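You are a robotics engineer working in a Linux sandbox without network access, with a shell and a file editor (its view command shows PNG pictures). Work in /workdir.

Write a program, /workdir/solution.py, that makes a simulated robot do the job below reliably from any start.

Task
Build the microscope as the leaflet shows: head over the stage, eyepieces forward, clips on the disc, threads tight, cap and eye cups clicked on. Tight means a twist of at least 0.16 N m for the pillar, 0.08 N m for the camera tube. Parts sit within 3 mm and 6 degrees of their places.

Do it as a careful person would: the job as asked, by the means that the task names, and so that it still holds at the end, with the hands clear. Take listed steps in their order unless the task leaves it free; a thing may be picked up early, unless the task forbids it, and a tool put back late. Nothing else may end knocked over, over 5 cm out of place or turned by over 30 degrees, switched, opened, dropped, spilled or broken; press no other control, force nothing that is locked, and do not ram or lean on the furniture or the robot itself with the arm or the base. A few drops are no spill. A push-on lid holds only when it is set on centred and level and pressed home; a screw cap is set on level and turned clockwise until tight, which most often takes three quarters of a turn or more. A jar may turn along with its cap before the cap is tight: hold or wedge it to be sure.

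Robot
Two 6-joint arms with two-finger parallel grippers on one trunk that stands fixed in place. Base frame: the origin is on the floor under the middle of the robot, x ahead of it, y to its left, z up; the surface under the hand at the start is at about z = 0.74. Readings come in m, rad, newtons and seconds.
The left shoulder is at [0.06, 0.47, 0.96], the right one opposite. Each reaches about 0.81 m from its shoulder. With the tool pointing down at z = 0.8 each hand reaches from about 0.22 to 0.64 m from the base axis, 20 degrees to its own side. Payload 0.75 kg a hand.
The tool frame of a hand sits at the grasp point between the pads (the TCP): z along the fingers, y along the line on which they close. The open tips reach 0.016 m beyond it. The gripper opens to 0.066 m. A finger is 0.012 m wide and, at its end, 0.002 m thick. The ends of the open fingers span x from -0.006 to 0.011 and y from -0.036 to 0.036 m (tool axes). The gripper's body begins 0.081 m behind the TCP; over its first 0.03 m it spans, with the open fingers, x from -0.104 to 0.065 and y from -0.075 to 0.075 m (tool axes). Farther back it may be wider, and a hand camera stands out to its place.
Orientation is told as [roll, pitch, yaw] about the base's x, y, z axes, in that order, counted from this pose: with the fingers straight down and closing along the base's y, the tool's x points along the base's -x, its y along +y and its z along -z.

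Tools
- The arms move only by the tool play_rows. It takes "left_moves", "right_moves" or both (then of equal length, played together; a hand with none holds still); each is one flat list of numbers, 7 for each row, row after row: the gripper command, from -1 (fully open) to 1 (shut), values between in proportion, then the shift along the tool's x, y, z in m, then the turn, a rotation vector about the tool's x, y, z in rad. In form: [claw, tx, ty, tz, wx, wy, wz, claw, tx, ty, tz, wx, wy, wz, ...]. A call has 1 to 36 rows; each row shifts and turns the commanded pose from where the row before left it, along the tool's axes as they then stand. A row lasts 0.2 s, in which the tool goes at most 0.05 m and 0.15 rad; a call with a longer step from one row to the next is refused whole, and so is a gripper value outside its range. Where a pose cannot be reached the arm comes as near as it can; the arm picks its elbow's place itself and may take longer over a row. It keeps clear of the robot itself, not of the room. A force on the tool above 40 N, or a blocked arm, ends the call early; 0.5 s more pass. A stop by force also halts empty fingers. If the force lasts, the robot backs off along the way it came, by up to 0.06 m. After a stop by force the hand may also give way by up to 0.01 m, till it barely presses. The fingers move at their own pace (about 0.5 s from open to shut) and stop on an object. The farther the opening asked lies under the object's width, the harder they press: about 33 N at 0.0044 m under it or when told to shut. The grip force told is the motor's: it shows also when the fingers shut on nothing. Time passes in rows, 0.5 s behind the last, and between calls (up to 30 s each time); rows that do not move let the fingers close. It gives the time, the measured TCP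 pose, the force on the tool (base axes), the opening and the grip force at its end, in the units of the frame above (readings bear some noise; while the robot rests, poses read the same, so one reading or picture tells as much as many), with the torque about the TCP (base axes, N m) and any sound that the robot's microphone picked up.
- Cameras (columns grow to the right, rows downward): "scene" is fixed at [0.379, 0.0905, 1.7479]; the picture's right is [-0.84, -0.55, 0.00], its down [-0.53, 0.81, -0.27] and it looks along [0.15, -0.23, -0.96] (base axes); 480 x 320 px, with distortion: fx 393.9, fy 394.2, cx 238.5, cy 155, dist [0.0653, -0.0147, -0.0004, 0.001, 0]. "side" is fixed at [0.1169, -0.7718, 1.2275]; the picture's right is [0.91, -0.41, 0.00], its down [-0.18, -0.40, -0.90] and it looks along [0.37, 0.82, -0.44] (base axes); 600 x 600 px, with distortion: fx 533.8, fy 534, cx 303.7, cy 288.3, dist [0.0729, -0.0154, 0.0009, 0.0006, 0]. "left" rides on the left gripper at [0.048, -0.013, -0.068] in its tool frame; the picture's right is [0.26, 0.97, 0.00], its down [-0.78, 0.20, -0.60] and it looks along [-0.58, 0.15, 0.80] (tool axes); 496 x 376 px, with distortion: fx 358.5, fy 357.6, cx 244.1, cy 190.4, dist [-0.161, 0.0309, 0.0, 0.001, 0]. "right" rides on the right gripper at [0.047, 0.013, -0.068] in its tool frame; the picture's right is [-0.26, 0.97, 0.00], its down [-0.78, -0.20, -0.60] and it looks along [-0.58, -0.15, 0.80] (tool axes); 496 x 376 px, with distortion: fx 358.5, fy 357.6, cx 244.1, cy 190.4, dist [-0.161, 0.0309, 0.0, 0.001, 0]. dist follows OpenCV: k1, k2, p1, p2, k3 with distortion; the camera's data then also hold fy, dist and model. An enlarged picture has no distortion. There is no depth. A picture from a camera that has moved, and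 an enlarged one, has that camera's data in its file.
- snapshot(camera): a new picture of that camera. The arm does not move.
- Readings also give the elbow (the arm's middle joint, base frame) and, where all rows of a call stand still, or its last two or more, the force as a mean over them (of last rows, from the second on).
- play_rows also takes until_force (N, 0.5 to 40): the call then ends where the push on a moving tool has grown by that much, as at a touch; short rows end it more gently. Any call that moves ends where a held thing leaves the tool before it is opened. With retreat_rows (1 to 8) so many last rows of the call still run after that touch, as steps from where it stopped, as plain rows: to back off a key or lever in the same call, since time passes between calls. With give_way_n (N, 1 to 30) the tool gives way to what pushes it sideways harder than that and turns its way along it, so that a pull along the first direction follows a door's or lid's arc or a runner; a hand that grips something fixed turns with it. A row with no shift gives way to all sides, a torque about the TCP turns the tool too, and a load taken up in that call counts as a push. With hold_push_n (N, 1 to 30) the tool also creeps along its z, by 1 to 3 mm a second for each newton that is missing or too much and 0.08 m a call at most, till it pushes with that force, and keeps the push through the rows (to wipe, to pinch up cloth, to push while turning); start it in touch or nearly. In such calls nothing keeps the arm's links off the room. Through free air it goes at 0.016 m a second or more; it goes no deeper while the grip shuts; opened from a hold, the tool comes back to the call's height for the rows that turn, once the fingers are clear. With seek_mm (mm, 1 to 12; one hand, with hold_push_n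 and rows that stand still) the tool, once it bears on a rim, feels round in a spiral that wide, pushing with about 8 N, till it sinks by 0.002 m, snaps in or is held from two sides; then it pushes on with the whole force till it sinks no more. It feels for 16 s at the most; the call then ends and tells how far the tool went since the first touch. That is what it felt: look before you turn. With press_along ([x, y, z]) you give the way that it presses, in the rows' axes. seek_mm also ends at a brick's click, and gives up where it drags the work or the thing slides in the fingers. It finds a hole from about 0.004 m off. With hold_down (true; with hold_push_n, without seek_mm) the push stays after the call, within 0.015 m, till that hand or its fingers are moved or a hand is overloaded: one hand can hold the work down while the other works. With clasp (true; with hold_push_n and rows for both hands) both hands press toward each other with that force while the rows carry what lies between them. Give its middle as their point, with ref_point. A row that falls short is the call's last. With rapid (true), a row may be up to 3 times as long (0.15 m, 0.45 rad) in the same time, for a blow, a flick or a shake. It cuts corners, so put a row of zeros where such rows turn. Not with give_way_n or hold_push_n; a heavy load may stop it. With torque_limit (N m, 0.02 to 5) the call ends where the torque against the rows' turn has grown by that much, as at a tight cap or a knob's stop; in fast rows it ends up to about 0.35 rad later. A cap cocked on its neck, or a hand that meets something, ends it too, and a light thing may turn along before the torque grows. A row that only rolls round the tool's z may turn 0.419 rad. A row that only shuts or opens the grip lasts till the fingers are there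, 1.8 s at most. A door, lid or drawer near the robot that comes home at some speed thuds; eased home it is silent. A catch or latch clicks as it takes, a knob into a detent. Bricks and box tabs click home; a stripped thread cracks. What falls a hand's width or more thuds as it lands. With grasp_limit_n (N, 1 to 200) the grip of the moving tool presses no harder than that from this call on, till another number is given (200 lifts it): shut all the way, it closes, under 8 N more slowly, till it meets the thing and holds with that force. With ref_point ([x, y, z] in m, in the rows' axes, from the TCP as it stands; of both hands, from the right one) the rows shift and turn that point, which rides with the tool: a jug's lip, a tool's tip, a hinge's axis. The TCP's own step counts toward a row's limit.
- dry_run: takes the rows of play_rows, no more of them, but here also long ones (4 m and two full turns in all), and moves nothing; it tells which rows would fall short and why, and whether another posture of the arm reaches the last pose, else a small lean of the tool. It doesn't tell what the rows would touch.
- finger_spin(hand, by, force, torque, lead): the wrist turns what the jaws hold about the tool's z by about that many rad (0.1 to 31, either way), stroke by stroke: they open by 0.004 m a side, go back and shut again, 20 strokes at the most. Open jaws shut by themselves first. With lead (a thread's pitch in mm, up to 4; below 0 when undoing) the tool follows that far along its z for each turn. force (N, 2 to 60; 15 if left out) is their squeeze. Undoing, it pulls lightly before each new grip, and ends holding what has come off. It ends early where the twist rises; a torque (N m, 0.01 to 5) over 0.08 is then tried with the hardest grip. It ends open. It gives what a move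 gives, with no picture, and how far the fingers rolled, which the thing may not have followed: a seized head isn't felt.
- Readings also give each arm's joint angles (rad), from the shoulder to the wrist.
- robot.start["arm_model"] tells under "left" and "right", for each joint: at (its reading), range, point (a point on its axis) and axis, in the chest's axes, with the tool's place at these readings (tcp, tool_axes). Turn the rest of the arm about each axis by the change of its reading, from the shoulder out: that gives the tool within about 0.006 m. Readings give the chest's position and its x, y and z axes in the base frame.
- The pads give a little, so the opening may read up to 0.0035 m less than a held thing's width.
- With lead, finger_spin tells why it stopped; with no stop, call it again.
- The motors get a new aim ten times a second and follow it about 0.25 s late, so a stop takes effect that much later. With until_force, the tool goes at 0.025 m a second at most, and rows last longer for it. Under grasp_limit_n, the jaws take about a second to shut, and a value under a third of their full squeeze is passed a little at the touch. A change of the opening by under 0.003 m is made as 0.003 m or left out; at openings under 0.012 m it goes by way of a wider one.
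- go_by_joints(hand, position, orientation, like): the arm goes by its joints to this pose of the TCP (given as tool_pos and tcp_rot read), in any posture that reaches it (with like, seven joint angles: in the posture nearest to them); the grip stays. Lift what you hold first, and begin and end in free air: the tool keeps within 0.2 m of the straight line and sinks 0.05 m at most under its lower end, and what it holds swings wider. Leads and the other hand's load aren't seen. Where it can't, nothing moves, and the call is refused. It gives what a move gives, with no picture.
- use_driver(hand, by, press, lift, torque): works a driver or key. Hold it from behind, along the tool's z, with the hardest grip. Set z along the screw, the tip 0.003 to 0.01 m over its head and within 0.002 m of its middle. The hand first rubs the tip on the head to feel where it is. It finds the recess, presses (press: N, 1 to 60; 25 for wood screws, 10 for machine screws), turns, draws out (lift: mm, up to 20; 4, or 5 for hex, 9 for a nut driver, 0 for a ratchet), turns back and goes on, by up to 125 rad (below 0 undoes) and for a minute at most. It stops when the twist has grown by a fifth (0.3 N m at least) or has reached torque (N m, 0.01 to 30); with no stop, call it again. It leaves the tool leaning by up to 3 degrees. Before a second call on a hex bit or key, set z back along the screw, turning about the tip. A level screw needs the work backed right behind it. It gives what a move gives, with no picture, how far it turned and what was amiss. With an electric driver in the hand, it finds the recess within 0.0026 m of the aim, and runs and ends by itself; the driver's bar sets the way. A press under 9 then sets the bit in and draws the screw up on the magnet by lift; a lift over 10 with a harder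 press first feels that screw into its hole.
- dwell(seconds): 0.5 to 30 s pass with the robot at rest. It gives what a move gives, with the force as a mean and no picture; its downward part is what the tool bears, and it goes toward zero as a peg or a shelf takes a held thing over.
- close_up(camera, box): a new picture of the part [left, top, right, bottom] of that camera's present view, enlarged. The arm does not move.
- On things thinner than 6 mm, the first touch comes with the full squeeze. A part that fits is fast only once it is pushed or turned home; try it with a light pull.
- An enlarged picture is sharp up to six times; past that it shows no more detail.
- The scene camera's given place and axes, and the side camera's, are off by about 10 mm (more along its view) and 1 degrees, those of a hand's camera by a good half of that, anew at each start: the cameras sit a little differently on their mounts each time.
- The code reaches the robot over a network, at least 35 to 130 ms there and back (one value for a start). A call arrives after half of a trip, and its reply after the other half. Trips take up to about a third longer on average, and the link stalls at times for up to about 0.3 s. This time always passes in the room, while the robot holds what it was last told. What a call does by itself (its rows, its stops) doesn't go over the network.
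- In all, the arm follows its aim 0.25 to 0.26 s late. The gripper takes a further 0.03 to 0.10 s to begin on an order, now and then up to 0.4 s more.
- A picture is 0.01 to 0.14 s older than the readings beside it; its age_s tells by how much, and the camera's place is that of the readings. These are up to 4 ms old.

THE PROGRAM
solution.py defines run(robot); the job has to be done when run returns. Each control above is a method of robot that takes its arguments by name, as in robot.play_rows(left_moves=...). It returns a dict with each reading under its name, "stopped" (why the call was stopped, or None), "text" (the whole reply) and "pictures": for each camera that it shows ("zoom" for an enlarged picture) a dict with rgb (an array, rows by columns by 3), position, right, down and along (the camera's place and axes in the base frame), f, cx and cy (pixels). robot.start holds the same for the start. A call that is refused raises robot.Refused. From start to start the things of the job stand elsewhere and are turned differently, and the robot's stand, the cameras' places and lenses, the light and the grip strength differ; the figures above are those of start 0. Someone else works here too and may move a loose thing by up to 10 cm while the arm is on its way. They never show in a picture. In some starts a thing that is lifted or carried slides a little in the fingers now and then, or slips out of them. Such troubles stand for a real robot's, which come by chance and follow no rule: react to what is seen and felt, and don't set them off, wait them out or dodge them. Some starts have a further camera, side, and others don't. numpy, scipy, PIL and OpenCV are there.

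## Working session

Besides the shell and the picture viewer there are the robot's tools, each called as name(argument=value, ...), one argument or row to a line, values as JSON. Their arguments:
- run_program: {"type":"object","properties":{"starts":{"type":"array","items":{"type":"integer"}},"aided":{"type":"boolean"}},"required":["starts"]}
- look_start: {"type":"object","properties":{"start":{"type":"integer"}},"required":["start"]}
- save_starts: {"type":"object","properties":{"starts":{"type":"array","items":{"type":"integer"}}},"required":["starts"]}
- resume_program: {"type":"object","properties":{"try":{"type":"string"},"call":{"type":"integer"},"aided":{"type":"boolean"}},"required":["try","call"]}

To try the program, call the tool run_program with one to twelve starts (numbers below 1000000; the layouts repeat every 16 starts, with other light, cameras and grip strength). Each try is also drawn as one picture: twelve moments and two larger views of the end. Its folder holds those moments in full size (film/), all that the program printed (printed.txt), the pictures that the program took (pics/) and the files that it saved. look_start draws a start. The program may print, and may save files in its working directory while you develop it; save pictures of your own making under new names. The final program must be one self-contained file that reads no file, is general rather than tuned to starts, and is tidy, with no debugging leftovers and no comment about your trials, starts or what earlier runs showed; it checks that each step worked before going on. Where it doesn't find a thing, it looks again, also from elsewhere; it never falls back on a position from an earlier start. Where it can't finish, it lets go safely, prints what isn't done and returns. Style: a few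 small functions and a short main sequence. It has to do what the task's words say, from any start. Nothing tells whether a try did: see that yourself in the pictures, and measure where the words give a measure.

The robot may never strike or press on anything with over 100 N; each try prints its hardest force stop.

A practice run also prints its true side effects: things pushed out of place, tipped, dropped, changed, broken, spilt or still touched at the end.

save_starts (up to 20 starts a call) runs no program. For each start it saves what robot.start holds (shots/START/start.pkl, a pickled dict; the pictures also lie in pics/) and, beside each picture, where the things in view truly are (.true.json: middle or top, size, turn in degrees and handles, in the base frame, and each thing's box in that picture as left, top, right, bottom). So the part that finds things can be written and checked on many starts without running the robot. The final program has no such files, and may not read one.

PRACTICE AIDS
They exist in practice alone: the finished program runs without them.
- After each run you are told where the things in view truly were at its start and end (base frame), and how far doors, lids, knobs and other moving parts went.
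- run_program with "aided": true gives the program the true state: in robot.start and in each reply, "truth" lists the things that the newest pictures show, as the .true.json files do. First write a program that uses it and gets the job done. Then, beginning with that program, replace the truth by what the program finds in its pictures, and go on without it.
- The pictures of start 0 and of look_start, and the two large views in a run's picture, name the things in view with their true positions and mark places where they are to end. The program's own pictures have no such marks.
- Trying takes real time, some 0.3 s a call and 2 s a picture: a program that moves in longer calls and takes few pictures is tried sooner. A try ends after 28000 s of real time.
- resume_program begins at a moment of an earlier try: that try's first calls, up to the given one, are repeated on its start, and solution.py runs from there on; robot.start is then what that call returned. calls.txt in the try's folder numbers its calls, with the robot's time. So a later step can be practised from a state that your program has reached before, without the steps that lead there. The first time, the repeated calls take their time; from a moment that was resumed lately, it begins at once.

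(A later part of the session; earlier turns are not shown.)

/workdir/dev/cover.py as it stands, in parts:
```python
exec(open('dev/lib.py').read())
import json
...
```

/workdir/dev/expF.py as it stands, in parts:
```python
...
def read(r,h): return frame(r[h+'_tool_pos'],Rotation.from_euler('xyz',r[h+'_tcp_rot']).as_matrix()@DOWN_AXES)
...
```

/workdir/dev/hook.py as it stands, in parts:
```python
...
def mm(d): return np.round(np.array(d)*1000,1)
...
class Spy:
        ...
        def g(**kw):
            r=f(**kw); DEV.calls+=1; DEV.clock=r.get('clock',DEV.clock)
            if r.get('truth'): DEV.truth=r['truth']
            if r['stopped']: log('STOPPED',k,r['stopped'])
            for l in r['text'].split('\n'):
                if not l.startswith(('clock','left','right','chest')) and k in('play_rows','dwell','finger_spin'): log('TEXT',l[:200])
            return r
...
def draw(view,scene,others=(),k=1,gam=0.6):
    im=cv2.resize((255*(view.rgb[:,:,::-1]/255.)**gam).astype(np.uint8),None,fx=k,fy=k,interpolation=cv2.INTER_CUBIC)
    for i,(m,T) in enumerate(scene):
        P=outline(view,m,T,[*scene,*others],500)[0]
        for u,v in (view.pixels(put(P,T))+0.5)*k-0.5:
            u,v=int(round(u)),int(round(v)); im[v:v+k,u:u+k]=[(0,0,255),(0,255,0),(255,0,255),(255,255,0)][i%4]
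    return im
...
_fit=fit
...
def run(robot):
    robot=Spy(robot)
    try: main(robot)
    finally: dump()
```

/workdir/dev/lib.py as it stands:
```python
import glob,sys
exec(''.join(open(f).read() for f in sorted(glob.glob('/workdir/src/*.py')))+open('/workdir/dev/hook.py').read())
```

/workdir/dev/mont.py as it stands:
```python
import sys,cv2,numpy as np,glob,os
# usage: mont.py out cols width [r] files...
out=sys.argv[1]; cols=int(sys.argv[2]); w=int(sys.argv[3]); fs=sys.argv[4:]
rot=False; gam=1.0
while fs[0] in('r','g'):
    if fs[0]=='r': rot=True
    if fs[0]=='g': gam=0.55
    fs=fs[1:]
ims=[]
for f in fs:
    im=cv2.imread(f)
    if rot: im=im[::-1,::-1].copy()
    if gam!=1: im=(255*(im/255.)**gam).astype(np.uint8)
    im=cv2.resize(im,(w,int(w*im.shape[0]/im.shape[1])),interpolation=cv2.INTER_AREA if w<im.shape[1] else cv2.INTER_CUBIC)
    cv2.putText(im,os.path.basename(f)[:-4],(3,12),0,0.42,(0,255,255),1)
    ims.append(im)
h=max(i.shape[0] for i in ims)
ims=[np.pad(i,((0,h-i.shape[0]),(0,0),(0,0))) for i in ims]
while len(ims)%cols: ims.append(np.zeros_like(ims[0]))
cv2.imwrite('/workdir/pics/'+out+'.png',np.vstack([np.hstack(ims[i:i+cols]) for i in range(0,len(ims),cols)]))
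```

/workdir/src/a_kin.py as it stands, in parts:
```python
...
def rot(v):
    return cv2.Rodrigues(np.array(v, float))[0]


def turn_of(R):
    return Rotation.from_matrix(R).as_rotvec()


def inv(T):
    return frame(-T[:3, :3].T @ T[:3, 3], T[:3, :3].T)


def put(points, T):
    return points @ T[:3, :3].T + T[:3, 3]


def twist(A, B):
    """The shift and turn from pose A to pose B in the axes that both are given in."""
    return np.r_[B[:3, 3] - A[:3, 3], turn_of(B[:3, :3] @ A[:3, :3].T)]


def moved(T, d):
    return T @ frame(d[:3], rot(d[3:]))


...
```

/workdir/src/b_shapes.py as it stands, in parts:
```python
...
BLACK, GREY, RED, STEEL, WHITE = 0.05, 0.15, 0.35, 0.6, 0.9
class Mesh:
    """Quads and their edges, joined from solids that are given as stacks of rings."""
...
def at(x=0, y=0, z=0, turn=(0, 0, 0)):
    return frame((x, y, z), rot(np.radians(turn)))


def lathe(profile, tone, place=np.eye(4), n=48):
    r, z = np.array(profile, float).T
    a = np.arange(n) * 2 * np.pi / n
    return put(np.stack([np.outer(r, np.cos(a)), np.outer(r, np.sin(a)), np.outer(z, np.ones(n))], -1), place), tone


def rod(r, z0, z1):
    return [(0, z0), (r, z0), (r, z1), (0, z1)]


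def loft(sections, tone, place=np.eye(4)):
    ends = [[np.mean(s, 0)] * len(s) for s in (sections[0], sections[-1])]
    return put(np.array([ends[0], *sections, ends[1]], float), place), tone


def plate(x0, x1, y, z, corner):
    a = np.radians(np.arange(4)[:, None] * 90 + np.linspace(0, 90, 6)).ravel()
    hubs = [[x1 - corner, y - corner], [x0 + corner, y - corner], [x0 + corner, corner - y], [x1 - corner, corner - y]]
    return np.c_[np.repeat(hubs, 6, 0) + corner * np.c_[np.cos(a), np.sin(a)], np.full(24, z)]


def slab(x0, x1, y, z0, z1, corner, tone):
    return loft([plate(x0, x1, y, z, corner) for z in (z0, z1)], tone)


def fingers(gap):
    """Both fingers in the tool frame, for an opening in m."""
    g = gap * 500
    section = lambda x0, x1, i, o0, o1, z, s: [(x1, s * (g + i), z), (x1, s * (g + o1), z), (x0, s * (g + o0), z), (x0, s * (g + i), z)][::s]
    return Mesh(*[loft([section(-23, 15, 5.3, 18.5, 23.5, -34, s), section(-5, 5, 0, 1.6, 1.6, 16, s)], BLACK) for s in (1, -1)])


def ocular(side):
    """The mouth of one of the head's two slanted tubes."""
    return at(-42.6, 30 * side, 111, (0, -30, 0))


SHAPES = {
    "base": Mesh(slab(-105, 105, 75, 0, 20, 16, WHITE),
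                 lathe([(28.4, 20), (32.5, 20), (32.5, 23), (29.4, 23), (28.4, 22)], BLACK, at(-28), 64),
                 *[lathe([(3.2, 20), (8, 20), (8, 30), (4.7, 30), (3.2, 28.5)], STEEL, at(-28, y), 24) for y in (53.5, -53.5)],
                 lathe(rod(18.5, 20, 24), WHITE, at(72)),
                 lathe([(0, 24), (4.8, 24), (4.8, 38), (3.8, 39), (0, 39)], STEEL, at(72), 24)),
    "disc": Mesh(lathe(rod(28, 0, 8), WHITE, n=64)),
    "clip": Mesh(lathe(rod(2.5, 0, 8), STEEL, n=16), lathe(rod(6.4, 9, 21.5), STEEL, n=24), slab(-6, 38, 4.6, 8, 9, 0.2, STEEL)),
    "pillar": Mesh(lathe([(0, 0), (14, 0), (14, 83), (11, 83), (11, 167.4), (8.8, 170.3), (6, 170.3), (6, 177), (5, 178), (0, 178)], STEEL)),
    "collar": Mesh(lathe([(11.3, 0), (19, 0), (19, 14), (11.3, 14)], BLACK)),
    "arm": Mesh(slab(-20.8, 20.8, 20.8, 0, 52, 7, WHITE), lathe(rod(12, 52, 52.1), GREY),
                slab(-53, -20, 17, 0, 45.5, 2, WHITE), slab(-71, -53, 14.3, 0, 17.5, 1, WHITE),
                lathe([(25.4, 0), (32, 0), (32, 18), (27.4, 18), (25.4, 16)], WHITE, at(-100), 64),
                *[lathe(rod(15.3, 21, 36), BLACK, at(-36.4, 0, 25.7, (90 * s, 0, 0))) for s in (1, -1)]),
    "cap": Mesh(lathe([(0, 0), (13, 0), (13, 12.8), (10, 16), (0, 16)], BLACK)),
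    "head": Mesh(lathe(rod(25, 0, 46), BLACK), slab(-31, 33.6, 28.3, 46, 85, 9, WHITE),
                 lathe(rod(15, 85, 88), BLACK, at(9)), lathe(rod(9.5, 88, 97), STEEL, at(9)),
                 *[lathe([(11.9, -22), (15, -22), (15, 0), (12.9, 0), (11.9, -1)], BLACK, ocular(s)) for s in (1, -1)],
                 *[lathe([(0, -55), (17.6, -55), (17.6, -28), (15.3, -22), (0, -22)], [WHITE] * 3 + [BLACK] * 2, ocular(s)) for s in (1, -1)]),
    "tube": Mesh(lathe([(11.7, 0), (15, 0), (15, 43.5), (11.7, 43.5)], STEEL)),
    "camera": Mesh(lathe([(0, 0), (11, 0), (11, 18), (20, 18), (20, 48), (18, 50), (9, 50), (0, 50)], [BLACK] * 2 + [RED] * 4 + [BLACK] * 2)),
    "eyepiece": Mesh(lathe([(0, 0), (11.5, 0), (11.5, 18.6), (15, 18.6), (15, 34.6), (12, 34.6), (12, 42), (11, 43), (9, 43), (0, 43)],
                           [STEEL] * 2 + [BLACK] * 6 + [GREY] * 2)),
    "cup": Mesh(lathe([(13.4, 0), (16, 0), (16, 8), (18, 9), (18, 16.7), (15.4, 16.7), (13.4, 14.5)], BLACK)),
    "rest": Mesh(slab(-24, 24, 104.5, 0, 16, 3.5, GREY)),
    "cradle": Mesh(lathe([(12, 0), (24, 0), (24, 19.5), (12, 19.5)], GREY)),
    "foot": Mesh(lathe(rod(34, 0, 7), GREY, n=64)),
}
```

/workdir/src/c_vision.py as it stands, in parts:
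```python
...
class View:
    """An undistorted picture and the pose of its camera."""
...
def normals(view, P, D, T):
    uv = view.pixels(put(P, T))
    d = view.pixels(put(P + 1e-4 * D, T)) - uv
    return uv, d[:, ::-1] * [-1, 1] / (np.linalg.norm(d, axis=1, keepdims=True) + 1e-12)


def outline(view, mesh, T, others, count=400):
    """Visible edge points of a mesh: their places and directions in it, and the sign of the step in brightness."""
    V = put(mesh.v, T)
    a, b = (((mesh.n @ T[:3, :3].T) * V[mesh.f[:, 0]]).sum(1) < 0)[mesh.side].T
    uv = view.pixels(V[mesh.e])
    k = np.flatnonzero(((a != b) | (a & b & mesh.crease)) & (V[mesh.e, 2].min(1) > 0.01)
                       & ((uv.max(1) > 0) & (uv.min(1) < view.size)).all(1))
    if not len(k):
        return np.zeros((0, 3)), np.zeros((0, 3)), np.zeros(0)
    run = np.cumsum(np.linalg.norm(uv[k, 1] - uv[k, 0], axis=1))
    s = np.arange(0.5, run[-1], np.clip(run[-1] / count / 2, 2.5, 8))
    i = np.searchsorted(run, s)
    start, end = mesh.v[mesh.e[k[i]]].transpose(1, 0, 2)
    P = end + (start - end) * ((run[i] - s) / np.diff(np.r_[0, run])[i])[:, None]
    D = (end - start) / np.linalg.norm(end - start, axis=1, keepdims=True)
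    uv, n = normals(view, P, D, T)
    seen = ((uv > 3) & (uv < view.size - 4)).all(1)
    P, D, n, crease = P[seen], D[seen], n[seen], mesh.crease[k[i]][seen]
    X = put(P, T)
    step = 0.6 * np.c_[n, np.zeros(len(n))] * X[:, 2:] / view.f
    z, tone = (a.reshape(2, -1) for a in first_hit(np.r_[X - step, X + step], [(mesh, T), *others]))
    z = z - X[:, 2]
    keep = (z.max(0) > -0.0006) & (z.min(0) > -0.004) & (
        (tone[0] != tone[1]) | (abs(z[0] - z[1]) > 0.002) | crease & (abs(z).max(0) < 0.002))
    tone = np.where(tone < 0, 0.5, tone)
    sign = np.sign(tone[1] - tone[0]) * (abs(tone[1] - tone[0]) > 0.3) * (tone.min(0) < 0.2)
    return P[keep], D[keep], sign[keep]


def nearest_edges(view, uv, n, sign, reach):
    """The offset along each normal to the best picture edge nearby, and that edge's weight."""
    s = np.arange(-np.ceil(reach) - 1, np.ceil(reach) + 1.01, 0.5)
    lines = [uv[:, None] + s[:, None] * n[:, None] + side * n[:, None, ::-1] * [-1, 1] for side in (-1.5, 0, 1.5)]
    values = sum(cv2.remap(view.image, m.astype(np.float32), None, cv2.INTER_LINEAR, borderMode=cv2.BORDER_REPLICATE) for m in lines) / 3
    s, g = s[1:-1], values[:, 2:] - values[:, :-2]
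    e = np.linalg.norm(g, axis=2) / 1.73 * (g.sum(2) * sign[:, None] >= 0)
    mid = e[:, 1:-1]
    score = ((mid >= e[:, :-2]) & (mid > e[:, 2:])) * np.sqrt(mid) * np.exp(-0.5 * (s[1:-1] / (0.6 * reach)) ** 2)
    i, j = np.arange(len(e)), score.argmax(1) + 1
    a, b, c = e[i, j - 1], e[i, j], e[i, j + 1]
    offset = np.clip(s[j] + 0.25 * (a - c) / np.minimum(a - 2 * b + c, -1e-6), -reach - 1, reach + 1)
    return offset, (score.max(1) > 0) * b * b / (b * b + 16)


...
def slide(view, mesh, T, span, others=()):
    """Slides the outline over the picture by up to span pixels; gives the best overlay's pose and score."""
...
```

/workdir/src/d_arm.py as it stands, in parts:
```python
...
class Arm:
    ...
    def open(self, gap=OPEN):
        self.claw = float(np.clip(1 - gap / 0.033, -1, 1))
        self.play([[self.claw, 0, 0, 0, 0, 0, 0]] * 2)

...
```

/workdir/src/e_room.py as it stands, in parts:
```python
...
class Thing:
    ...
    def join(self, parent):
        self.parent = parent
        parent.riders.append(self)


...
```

View /workdir/pics/a.png

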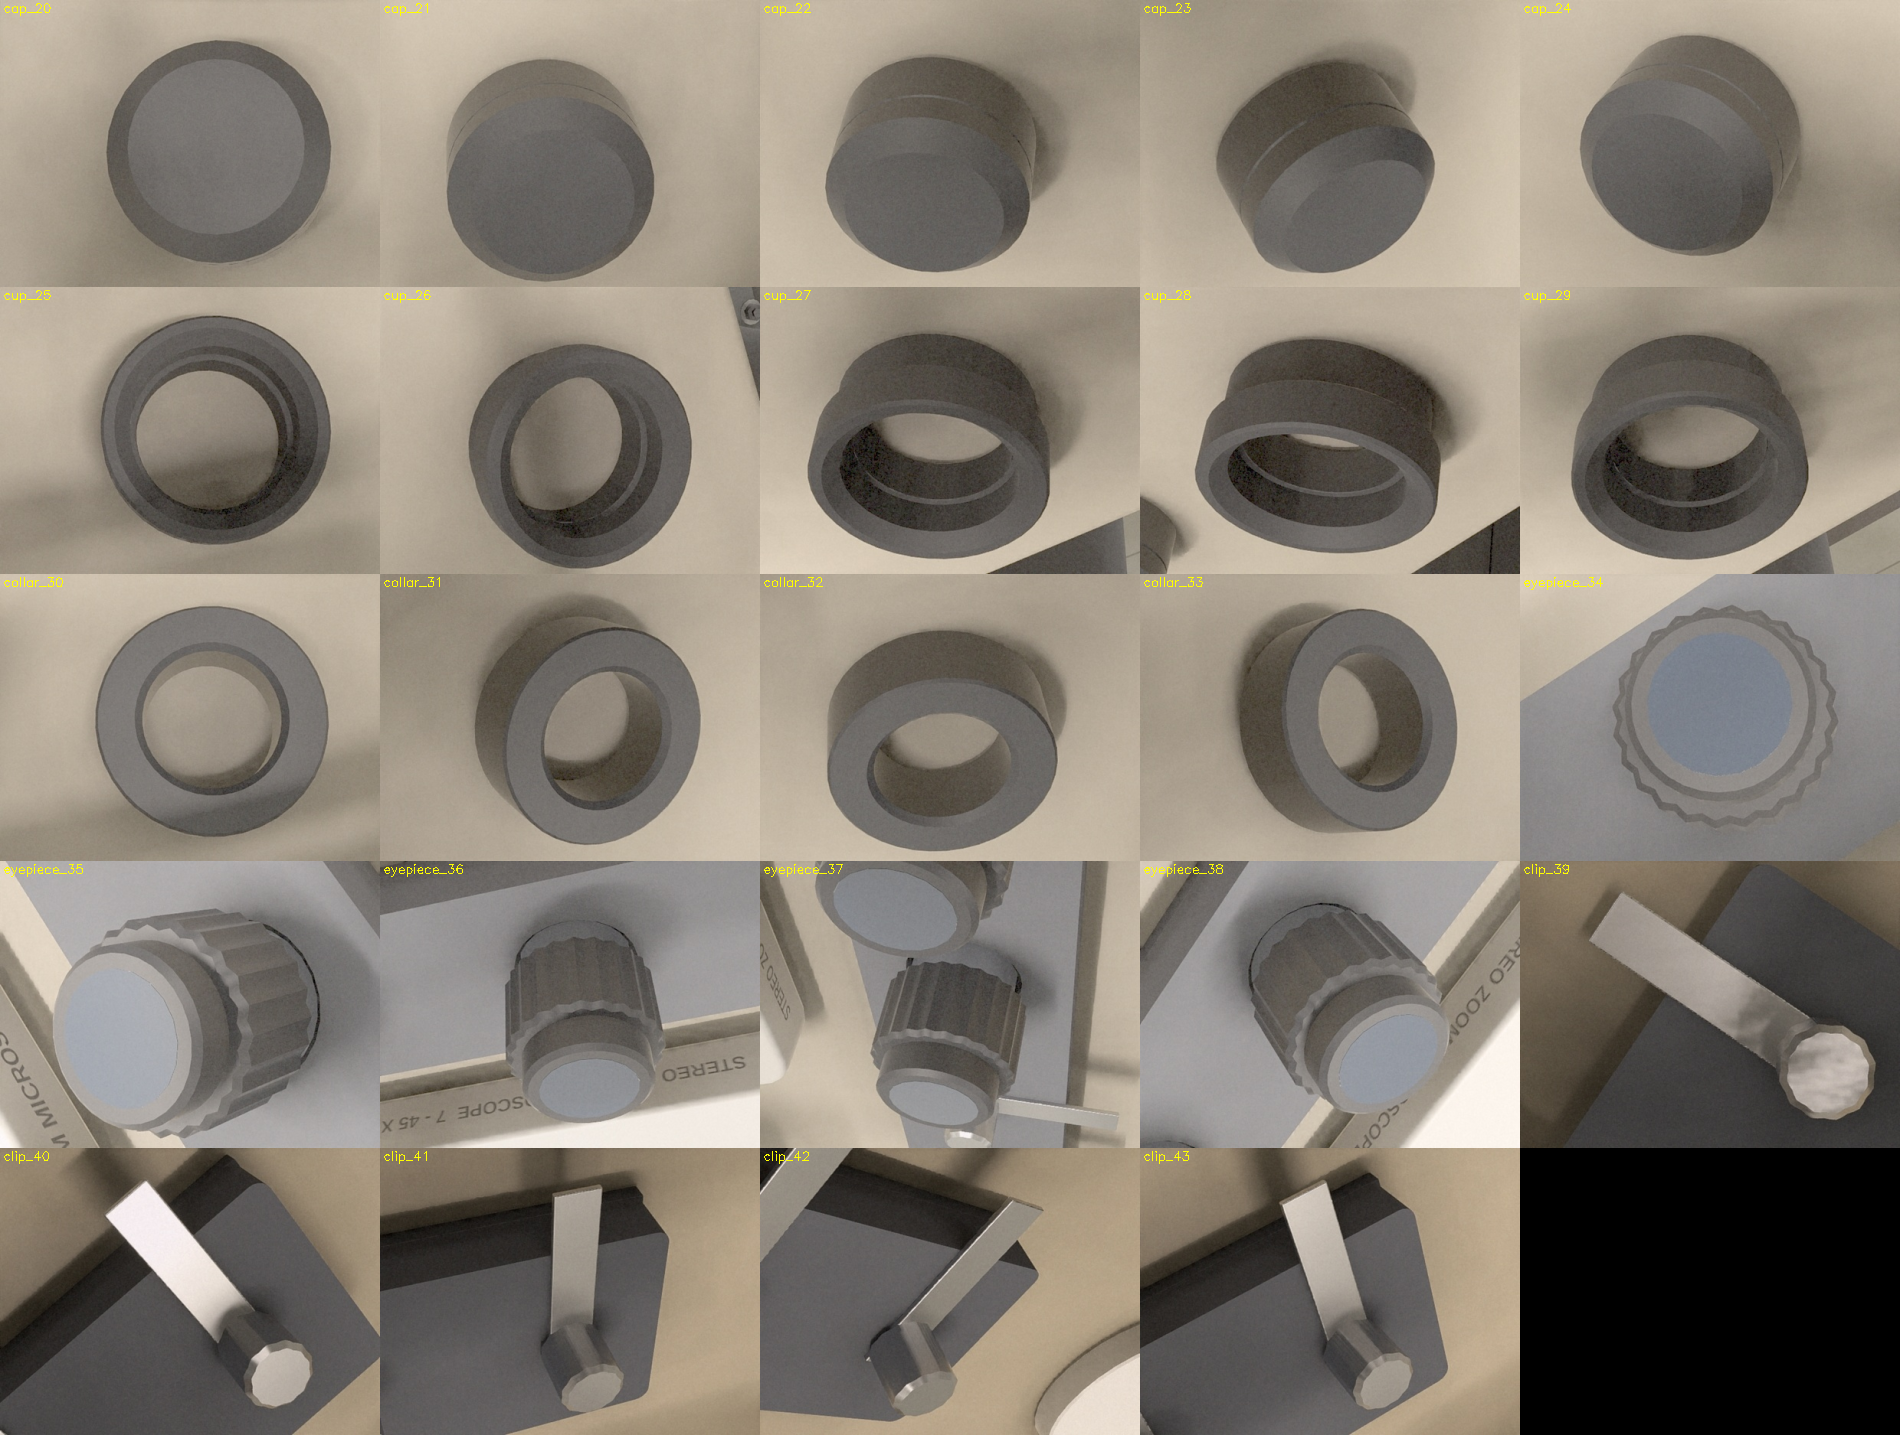

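```bash
cd /workdir; python dev/mont.py a 5 380 pics/g/{arm,camera,tube,head}_*.jpg; python dev/mont.py b 4 400 pics/g/{pillar,foot}_*.jpg pics/g/disc_4[56].jpg pics/g/base_0[23].jpg
```

```text
(no output)
```

View /workdir/pics/a.png

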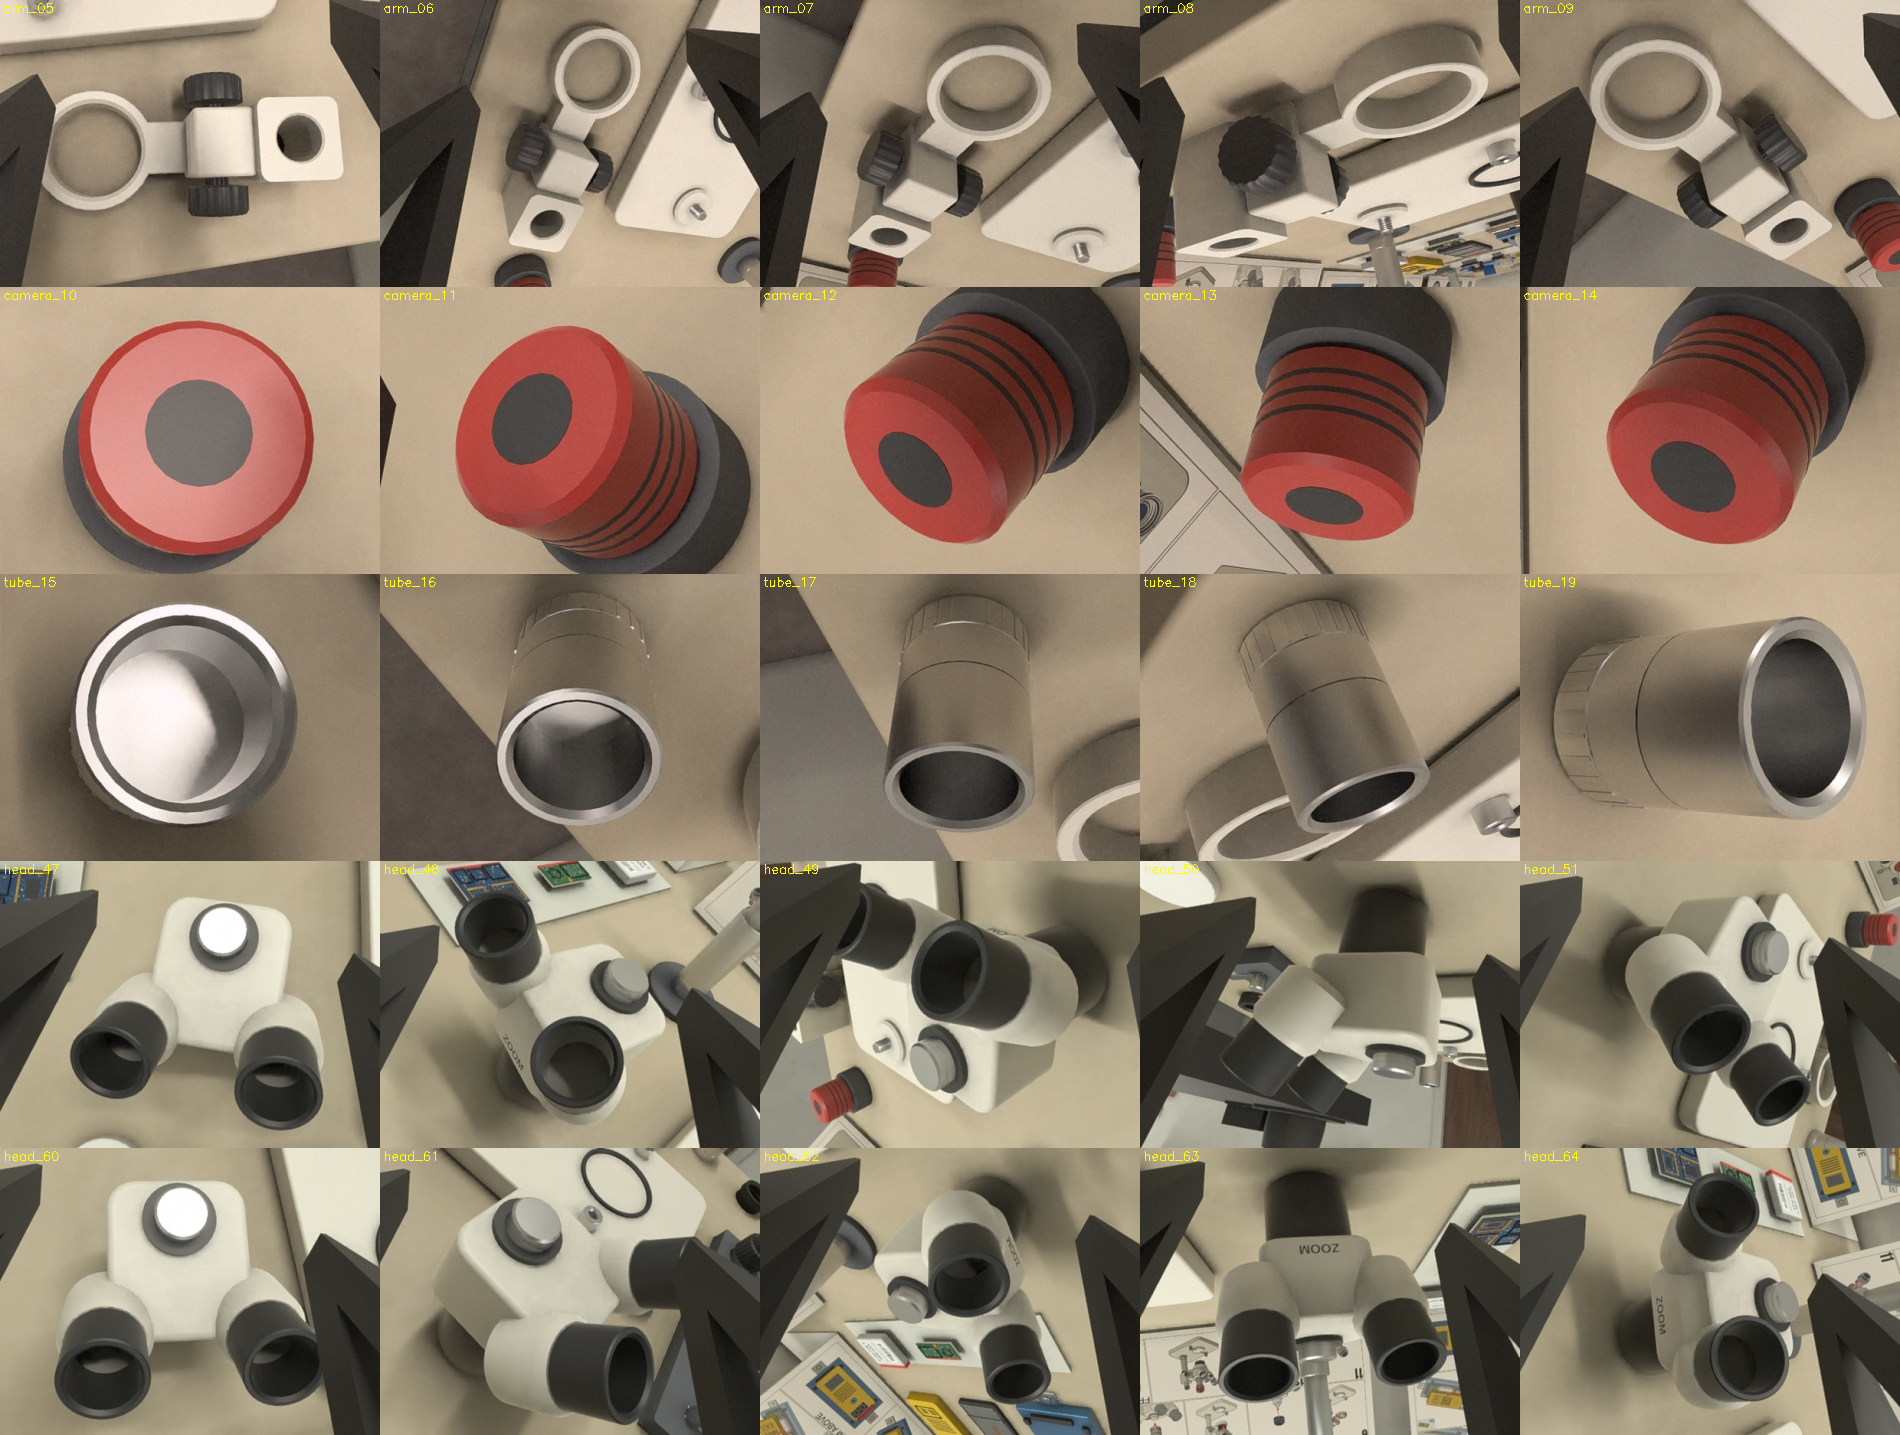

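View /workdir/pics/b.png

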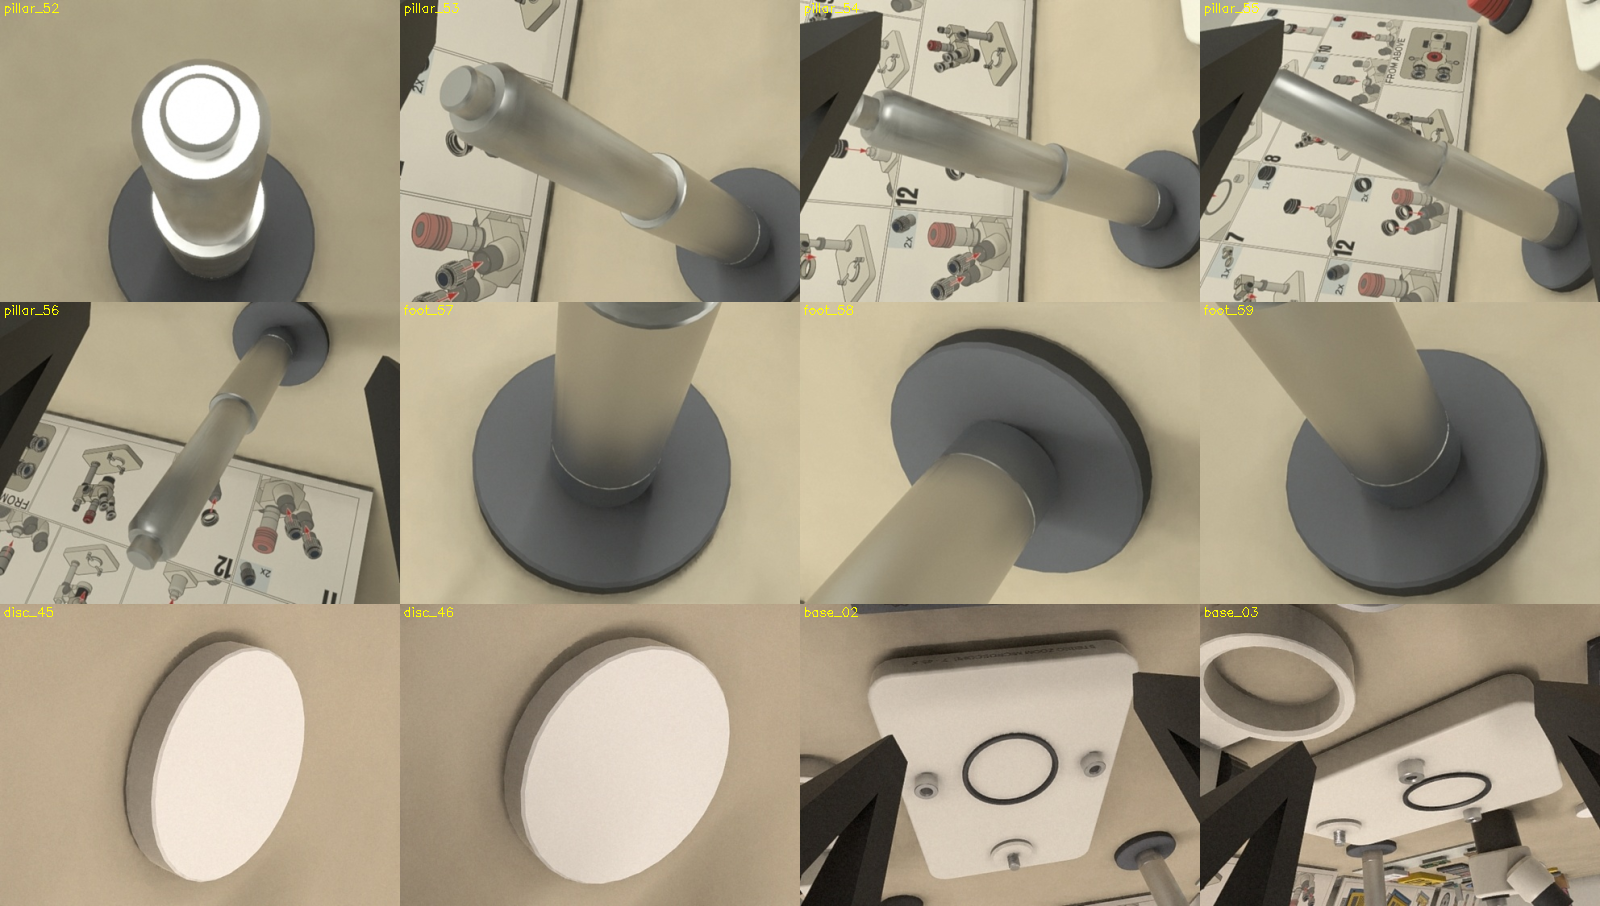

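```bash
cd /workdir; python - <<'E'
s=open('src/b_shapes.py').read()
a=s.index('def rod('); b=s.index('def loft(')
s=s[:a]+'''def rod(r, z0, z1, bevel=0):
    return [(0, z0), (r, z0), *([(r, z1 - bevel)] if bevel else []), (r - bevel, z1), (0, z1)]


def ring(bore, r, z0, z1, funnel, bevel):
    return [(bore, z0), (r, z0), (r, z1 - bevel), (r - bevel, z1), (bore + funnel, z1), (bore, z1 - funnel)]


'''+s[b:]
a=s.index('def slab('); b=s.index('def fingers(')
s=s[:a]+'''def slab(x0, x1, y, z0, z1, corner, tone, below=0, above=0):
    """A box with round corners, and with its lower and upper edges rounded by these radii."""
    arc = lambda r: [(r - r * np.cos(a), r - r * np.sin(a)) for a in np.radians([0, 30, 60, 90])[:4 if r else 1]]
    levels = [(d, z0 + h) for d, h in arc(below)[::-1]] + [(d, z1 - h) for d, h in arc(above)]
    return loft([plate(x0 + d, x1 - d, y - d, z, corner - d) for d, z in levels], tone)


'''+s[b:]
a=s.index('def ocular(')
s=s[:a]+'''def ocular(side):
    """The mouth of one of the head's two slanted tubes."""
    return at(-42.6, 30.0 * side, 111.0, (0, -30.01, 0))


SHAPES = {
    "base": Mesh(slab(-105, 105, 75, 0, 22, 16.0, WHITE, 2.0, 4.0),
                 lathe(ring(28.4, 32.8, 22, 24.5, 1.0, 0.6), BLACK, at(-28.0)),
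                 *[lathe(ring(3.2, 8.0, 22, 30.0, 1.5, 0.61), STEEL, at(-28.0, y), 24) for y in (53.5, -53.5)],
                 lathe(rod(18.5, 22, 25.0, 0.8), WHITE, at(72.0), 32), lathe(rod(4.8, 25.0, 39, 1.01), STEEL, at(72.0), 24)),
    "disc": Mesh(lathe([(0, 0), (27.2, 0), (28, 0.8), (28, 8.2), (27.2, 9.0), (0, 9.0)], WHITE)),
    "clip": Mesh(lathe(rod(2.5, 0, 8.0), STEEL, n=16), lathe(rod(6.3, 9.0, 22.0, 1.0), STEEL, n=24), slab(-4.0, 38.0, 4.5, 8.0, 9.0, 0.2, STEEL)),
    "pillar": Mesh(lathe([(0, 0), (14, 0), (14, 84.0), (13.0, 85), (11.0, 85), (11.0, 167.4), (8.8, 170.3), (6.0, 170.3),
                          (6.0, 177.0), (5.0, 178), (0, 178)], STEEL)),
    "collar": Mesh(lathe(ring(11.4, 19, 0, 14, 1.5, 0.5), BLACK)),
    "arm": Mesh(slab(-21.0, 21.0, 21.0, 0, 52, 6.0, WHITE), lathe(rod(12.5, 52, 52.1), GREY, n=32),
                slab(-54.0, -20.0, 17.0, 0, 46.0, 3.0, WHITE, 0, 2.9), slab(-71, -53, 14.3, 0, 17.5, 1, WHITE),
                lathe(ring(25.4, 32.0, 0, 18.0, 2.0, 0.5), WHITE, at(-100.0)),
                *[lathe(rod(15.3, 21.01, 36.0, 1.0), BLACK, at(-36.4, 0, 25.7, (90 * s, 0, 0)), 24) for s in (1, -1)]),
    "cap": Mesh(lathe(rod(13, 0, 16, 3.0), BLACK)),
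    "head": Mesh(lathe(rod(25.0, 0, 46.0), BLACK), slab(-31.0, 33.6, 28.3, 46.0, 87.0, 9.0, WHITE, 3.0, 4.0),
                 lathe(rod(14.0, 87.0, 90.0, 0.5), BLACK, at(14.01), 32), lathe(rod(9.5, 90.0, 99.0, 1.0), STEEL, at(14.01), 32),
                 *[lathe(ring(11.9, 15.0, -22.0, 0, 1.2, 0.51), BLACK, ocular(s), 32) for s in (1, -1)],
                 *[lathe([(0, -55.0), (17.6, -55.0), (17.6, -28.0), (15.3, -22.0), (0, -22.0)], [WHITE] * 3 + [GREY] * 2, ocular(s), 32) for s in (1, -1)]),
    "tube": Mesh(lathe([(0, 0), (15.0, 0), (15.0, 43.5), (14.5, 44), (13.2, 44), (11.9, 42.7), (11.9, 22.0), (0, 22.0)], STEEL)),
    "camera": Mesh(lathe([(0, 0), (11.5, 0), (11.5, 18.0), (20, 18.0), (20, 48.0), (18.01, 50), (9.0, 50), (0, 50)], [BLACK] * 2 + [RED] * 4 + [BLACK] * 2)),
    "eyepiece": Mesh(lathe([(0, 0), (11.5, 0), (11.5, 18.6), (14.7, 18.6), (14.7, 34.2), (14.0, 35.0), (12.0, 35.0), (12.0, 42.0), (11.0, 43), (9.0, 43), (0, 43)],
                           [STEEL] * 2 + [BLACK] * 7 + [GREY] * 2)),
    "cup": Mesh(lathe([(12.3, 0), (16.0, 0), (16.0, 7.0), (18, 11.0), (18, 16.3), (17.3, 17), (15.4, 17), (13.4, 15.0), (13.4, 8.0), (12.3, 8.0)], BLACK)),
    "rest": Mesh(slab(-24, 24, 104, 0, 16, 3.5, GREY)),
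    "cradle": Mesh(lathe([(12, 0), (24.0, 0), (24.0, 19.5), (12, 19.5)], GREY)),
    "foot": Mesh(lathe(rod(34.0, 0, 8.0, 1.0), GREY)),
}
'''
open('src/b_shapes.py','w').write(s)
E
cat > dev/ba3.py <<'E'
"fit float literals of SHAPES to geo.pkl views"
exec(open('dev/lib.py').read())
import re,inspect
SRC=open('src/b_shapes.py').read(); vs=open('src/c_vision.py').read()
o=vs[vs.index('def outline'):vs.index('def nearest_edges')].replace('def outline','def outline2').replace('return P[keep], D[keep], sign[keep]','return P[keep], D[keep], sign[keep], k[i][seen][keep], ((run[i] - s) / np.diff(np.r_[0, run])[i])[seen][keep]')
exec(o)
a=SRC.index('SHAPES = {'); parts=re.split(r'\n    (?=")',SRC[a:].rstrip()[:-1])[1:]
EXPR={p.split('"')[1]:p[p.index(':')+1:].strip().rstrip(',') for p in parts}
OC=re.search(r'return (at\(-\d.*side.*)',SRC).group(1)
num=re.compile(r'\d+\.\d+'); FIX={'arm':['52.1'],'clip':['0.2','2.5'],'camera':['11.5'],'eyepiece':['11.5']}
def text(k): return EXPR[k]+(OC if k=='head' else '')
def build(k,par):
    sub=lambda t:num.sub(lambda m:repr(float(par.get(m.group(0),m.group(0)))),t)
    return eval('('+sub(EXPR[k])+')',{**globals(),'ocular':lambda side:eval(sub(OC),{**globals(),'side':side})})
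def mkview(o):
    v=View.__new__(View); v.T=o['T']; v.f=o['f']; v.centre=o['c']; v.rgb=cv2.imdecode(o['rgb'],1); v.size=np.array(v.rgb.shape[1::-1]); return v
RES={}
for k in sys.argv[2:]:
    obs=[]; things=[]
    for f in sys.argv[1].split(','):
        out,th=pickle.load(open(f,'rb')); ids={}
        for o in out:
            if o['kind']==k or (k,o['kind'])==('cradle','camera'):
                j=o['idx'] if o['kind']==k else [t[0] for t in th].index(k)
                if j not in ids: ids[j]=len(things); things.append(th[j][1].copy())
                rel=[(SHAPES[kk],inv(th[j][1])@T) for i,(kk,T) in enumerate(th) if i!=j]
                obs.append(dict(v=mkview(o),j=ids[j],rel=rel,fing=(fingers(o['gap']),inv(o['T'])@o['tool'])))
    par={n:float(n) for n in dict.fromkeys(num.findall(text(k))) if n not in FIX.get(k,[])}; names=list(par); p0=dict(par)
    m=build(k,par)
    for o in obs:
        T=inv(o['v'].T)@things[o['j']]; oth=[(mm_,T@U) for mm_,U in o['rel']]+[o['fing']]
        T=slide(o['v'],m,T,int(.006*o['v'].f/T[2,3]),oth)[0]; oth=[(mm_,T@U) for mm_,U in o['rel']]+[o['fing']]
        o['T']=_fit(o['v'],m,T,T,[.003]*3+[.01]*3,oth,(12,10,8,6,4,4))[0]
    for it,tol in enumerate([2,2,1.5,1.5,1,1,.7,.7,.5,.5,.4,.4,.3,.3]):
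        m=build(k,par); dV=[(build(k,{**par,n:par[n]+.01}).v-m.v)/.01 for n in names]
        N=len(names)+6*len(obs)+6*len(things); H=np.zeros((N,N)); g=np.zeros(N); good=[]
        for i,o in enumerate(obs):
            v,T=o['v'],o['T']; oth=[(mm_,T@U) for mm_,U in o['rel']]+[o['fing']]
            c=len(names)+6*i; cj=len(names)+6*len(obs)+6*o['j']
            W=1/np.array([.0007]*3+[.003]*3)**2; r=twist(np.eye(4),inv(T)@inv(v.T)@things[o['j']]); J=np.c_[np.eye(6),-np.eye(6)]; cols=list(range(c,c+6))+list(range(cj,cj+6))
            if it<2: W=W/30
            H[np.ix_(cols,cols)]+=J.T@(J*W[:,None]); g[cols]+=J.T@(W*r); o['r']=r
            res=outline2(v,m,T,oth,700)
            if len(res[0])<10: continue
            P,D,sign,e,t=res; reach=max(1.5,tol/1000*v.f/T[2,3]); uv,n=normals(v,P,D,T); off,w=nearest_edges(v,uv,n,sign,reach)
            X=put(P,T); gg=(np.c_[n,-(n*X[:,:2]).sum(1)/X[:,2]]*v.f/X[:,2:])@T[:3,:3]
            J=np.c_[np.array([(gg*(d[m.e[e,0]]*t[:,None]+d[m.e[e,1]]*(1-t[:,None]))).sum(1) for d in dV]).T,gg,np.cross(P,gg)]
            good.append(np.mean(w*(abs(off)<1))); w=.1*w/(1+(off/(.4*reach))**2)**2; cols=list(range(len(names)))+list(range(c,c+6))
            H[np.ix_(cols,cols)]+=J.T@(J*w[:,None]); g[cols]+=J.T@(w*off)
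        for i,n in enumerate(names): H[i,i]+=2; g[i]+=(p0[n]-par[n])*.5
        for j,T in enumerate(things):
            cj=len(names)+6*len(obs)+6*j; W=1/np.array([.02,.02,.01,.003,.003,.1 if k in('base','arm','head','clip') else 1e-4])**2
            H[range(cj,cj+6),range(cj,cj+6)]+=W; g[cj+3:cj+5]+=W[3:5]*turn_of(T[:3,:3].T@rot([0,0,np.arctan2(T[1,0],T[0,0])]))[:2]
        x=np.linalg.solve(H,g); sd=np.sqrt(np.diag(np.linalg.inv(H)))
        for i,n in enumerate(names): par[n]+=x[i]*1.2
        for i,o in enumerate(obs): o['T']=moved(o['T'],x[len(names)+6*i:][:6])
        things=[moved(T,x[len(names)+6*len(obs)+6*j:][:6]) for j,T in enumerate(things)]
    print(k,'good',np.round(good,2),'z',mm(things[0][2,3]),'\n   ',' '.join('%s>%.2f%s'%(n,par[n],'?' if sd[i]>.3 else '') for i,n in enumerate(names)),flush=True)
    m=build(k,par)
    for i,o in enumerate(obs): cv2.imwrite('pics/g/o_%s_%02d.jpg'%(k,i),draw(o['v'],[(m,o['T'])],[(mm_,o['T']@U) for mm_,U in o['rel']]+[o['fing']]))
E
export OMP_NUM_THREADS=1 OPENBLAS_NUM_THREADS=1; python dev/ba3.py runs/022_start12/geo.pkl base arm cap cup collar disc clip > /tmp/a 2>&1 & python dev/ba3.py runs/022_start12/geo.pkl head pillar tube camera eyepiece foot cradle > /tmp/b 2>&1; wait; cat /tmp/a /tmp/b
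```

```text
base good [0.75 0.74 0.71 0.71 0.66] z 739.8 
    16.0>15.99? 2.0>2.53? 4.0>2.29? 28.4>28.69 32.8>32.42 24.5>23.75 1.0>0.08 0.6>-0.31 28.0>28.17 3.2>3.60 8.0>7.81 30.0>30.27 1.5>1.51? 0.61>0.86? 53.5>53.86 18.5>18.39 25.0>24.59? 0.8>0.11 72.0>71.51 4.8>4.72 1.01>0.91?
arm good [0.75 0.76 0.72 0.72 0.71] z 739.0 
    21.0>20.18 6.0>5.50? 12.5>12.14 54.0>54.09? 20.0>19.98? 17.0>17.18 46.0>46.10? 3.0>2.69? 2.9>2.49? 14.3>13.97 17.5>17.47 25.4>25.52 32.0>32.12 18.0>17.85 2.0>2.04 0.5>0.24 100.0>100.46 15.3>15.73 21.01>21.99 36.0>36.11 1.0>1.50 36.4>36.15 25.7>25.91
cap good [0.8  0.67 0.56 0.67 0.6 ] z 740.9 
    3.0>3.00
cup good [0.63 0.57 0.58 0.64 0.56] z 740.4 
    12.3>12.37 16.0>15.75 7.0>7.51 11.0>9.27 16.3>16.59 17.3>17.79 15.4>15.93 13.4>13.53 15.0>14.62 8.0>9.09
collar good [0.78 0.62 0.55 0.61] z 740.0 
    11.4>11.51 1.5>1.18 0.5>0.03
disc good [0.92 0.95 0.94] z 742.9 
    27.2>27.99 0.8>0.78? 8.2>7.46 9.0>7.45
clip good [0.73 0.82 0.84 0.77 0.86] z 749.2 
    8.0>8.40? 6.3>6.48 9.0>8.46? 22.0>21.43? 1.0>1.02 4.0>4.00? 38.0>38.12 4.5>4.45
head good [0.64 0.6  0.57 0.51 0.59 0.6  0.59 0.6  0.61 0.58] z 738.9 
    25.0>25.90? 46.0>45.34? 31.0>32.17? 33.6>33.79? 28.3>28.61 87.0>87.71? 9.0>10.62? 3.0>2.60? 4.0>3.34? 14.0>14.88 90.0>90.46? 0.5>-0.04 14.01>15.62? 9.5>10.22 99.0>98.67? 1.0>0.60 11.9>11.82 15.0>14.95 22.0>22.19 1.2>1.22 0.51>0.52 55.0>54.29? 17.6>18.08 28.0>27.24? 15.3>14.95 42.6>43.20? 30.0>30.00 111.0>111.76? 30.01>29.69
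pillar good [0.2  0.51 0.56 0.61 0.57] z 746.1 
    84.0>83.87? 13.0>13.83 11.0>10.98 167.4>168.12 8.8>8.49 170.3>170.46 6.0>5.62 177.0>177.13? 5.0>5.09
tube good [0.82 0.8  0.83 0.78 0.78] z 739.2 
    15.0>15.14 43.5>41.55? 14.5>14.65 13.2>13.17 11.9>11.98 42.7>42.70 22.0>21.69
camera good [0.93 0.84 0.83 0.84 0.82] z 741.4 
    18.0>19.86 48.0>47.93 18.01>18.02 9.0>9.00
eyepiece good [0.5  0.42 0.55 0.68 0.49] z 744.3 
    18.6>19.01 14.7>15.03 34.2>34.91 14.0>14.00? 35.0>34.93 12.0>12.09 42.0>41.89 11.0>11.10 9.0>9.02
foot good [0.89 0.93 0.92] z 738.7 
    34.0>33.84 8.0>6.83 1.0>-0.01
cradle good [0.93 0.94 0.86 0.93 0.87] z 739.0 
    24.0>24.14 19.5>19.07
```

```bash
cd /workdir; python dev/mont.py a 4 480 pics/g/o_{head_00,head_03,head_06,head_08,base_00,base_03,arm_00,arm_03,pillar_00,pillar_01,cup_03,tube_04}.jpg
```

```text
(no output)
```

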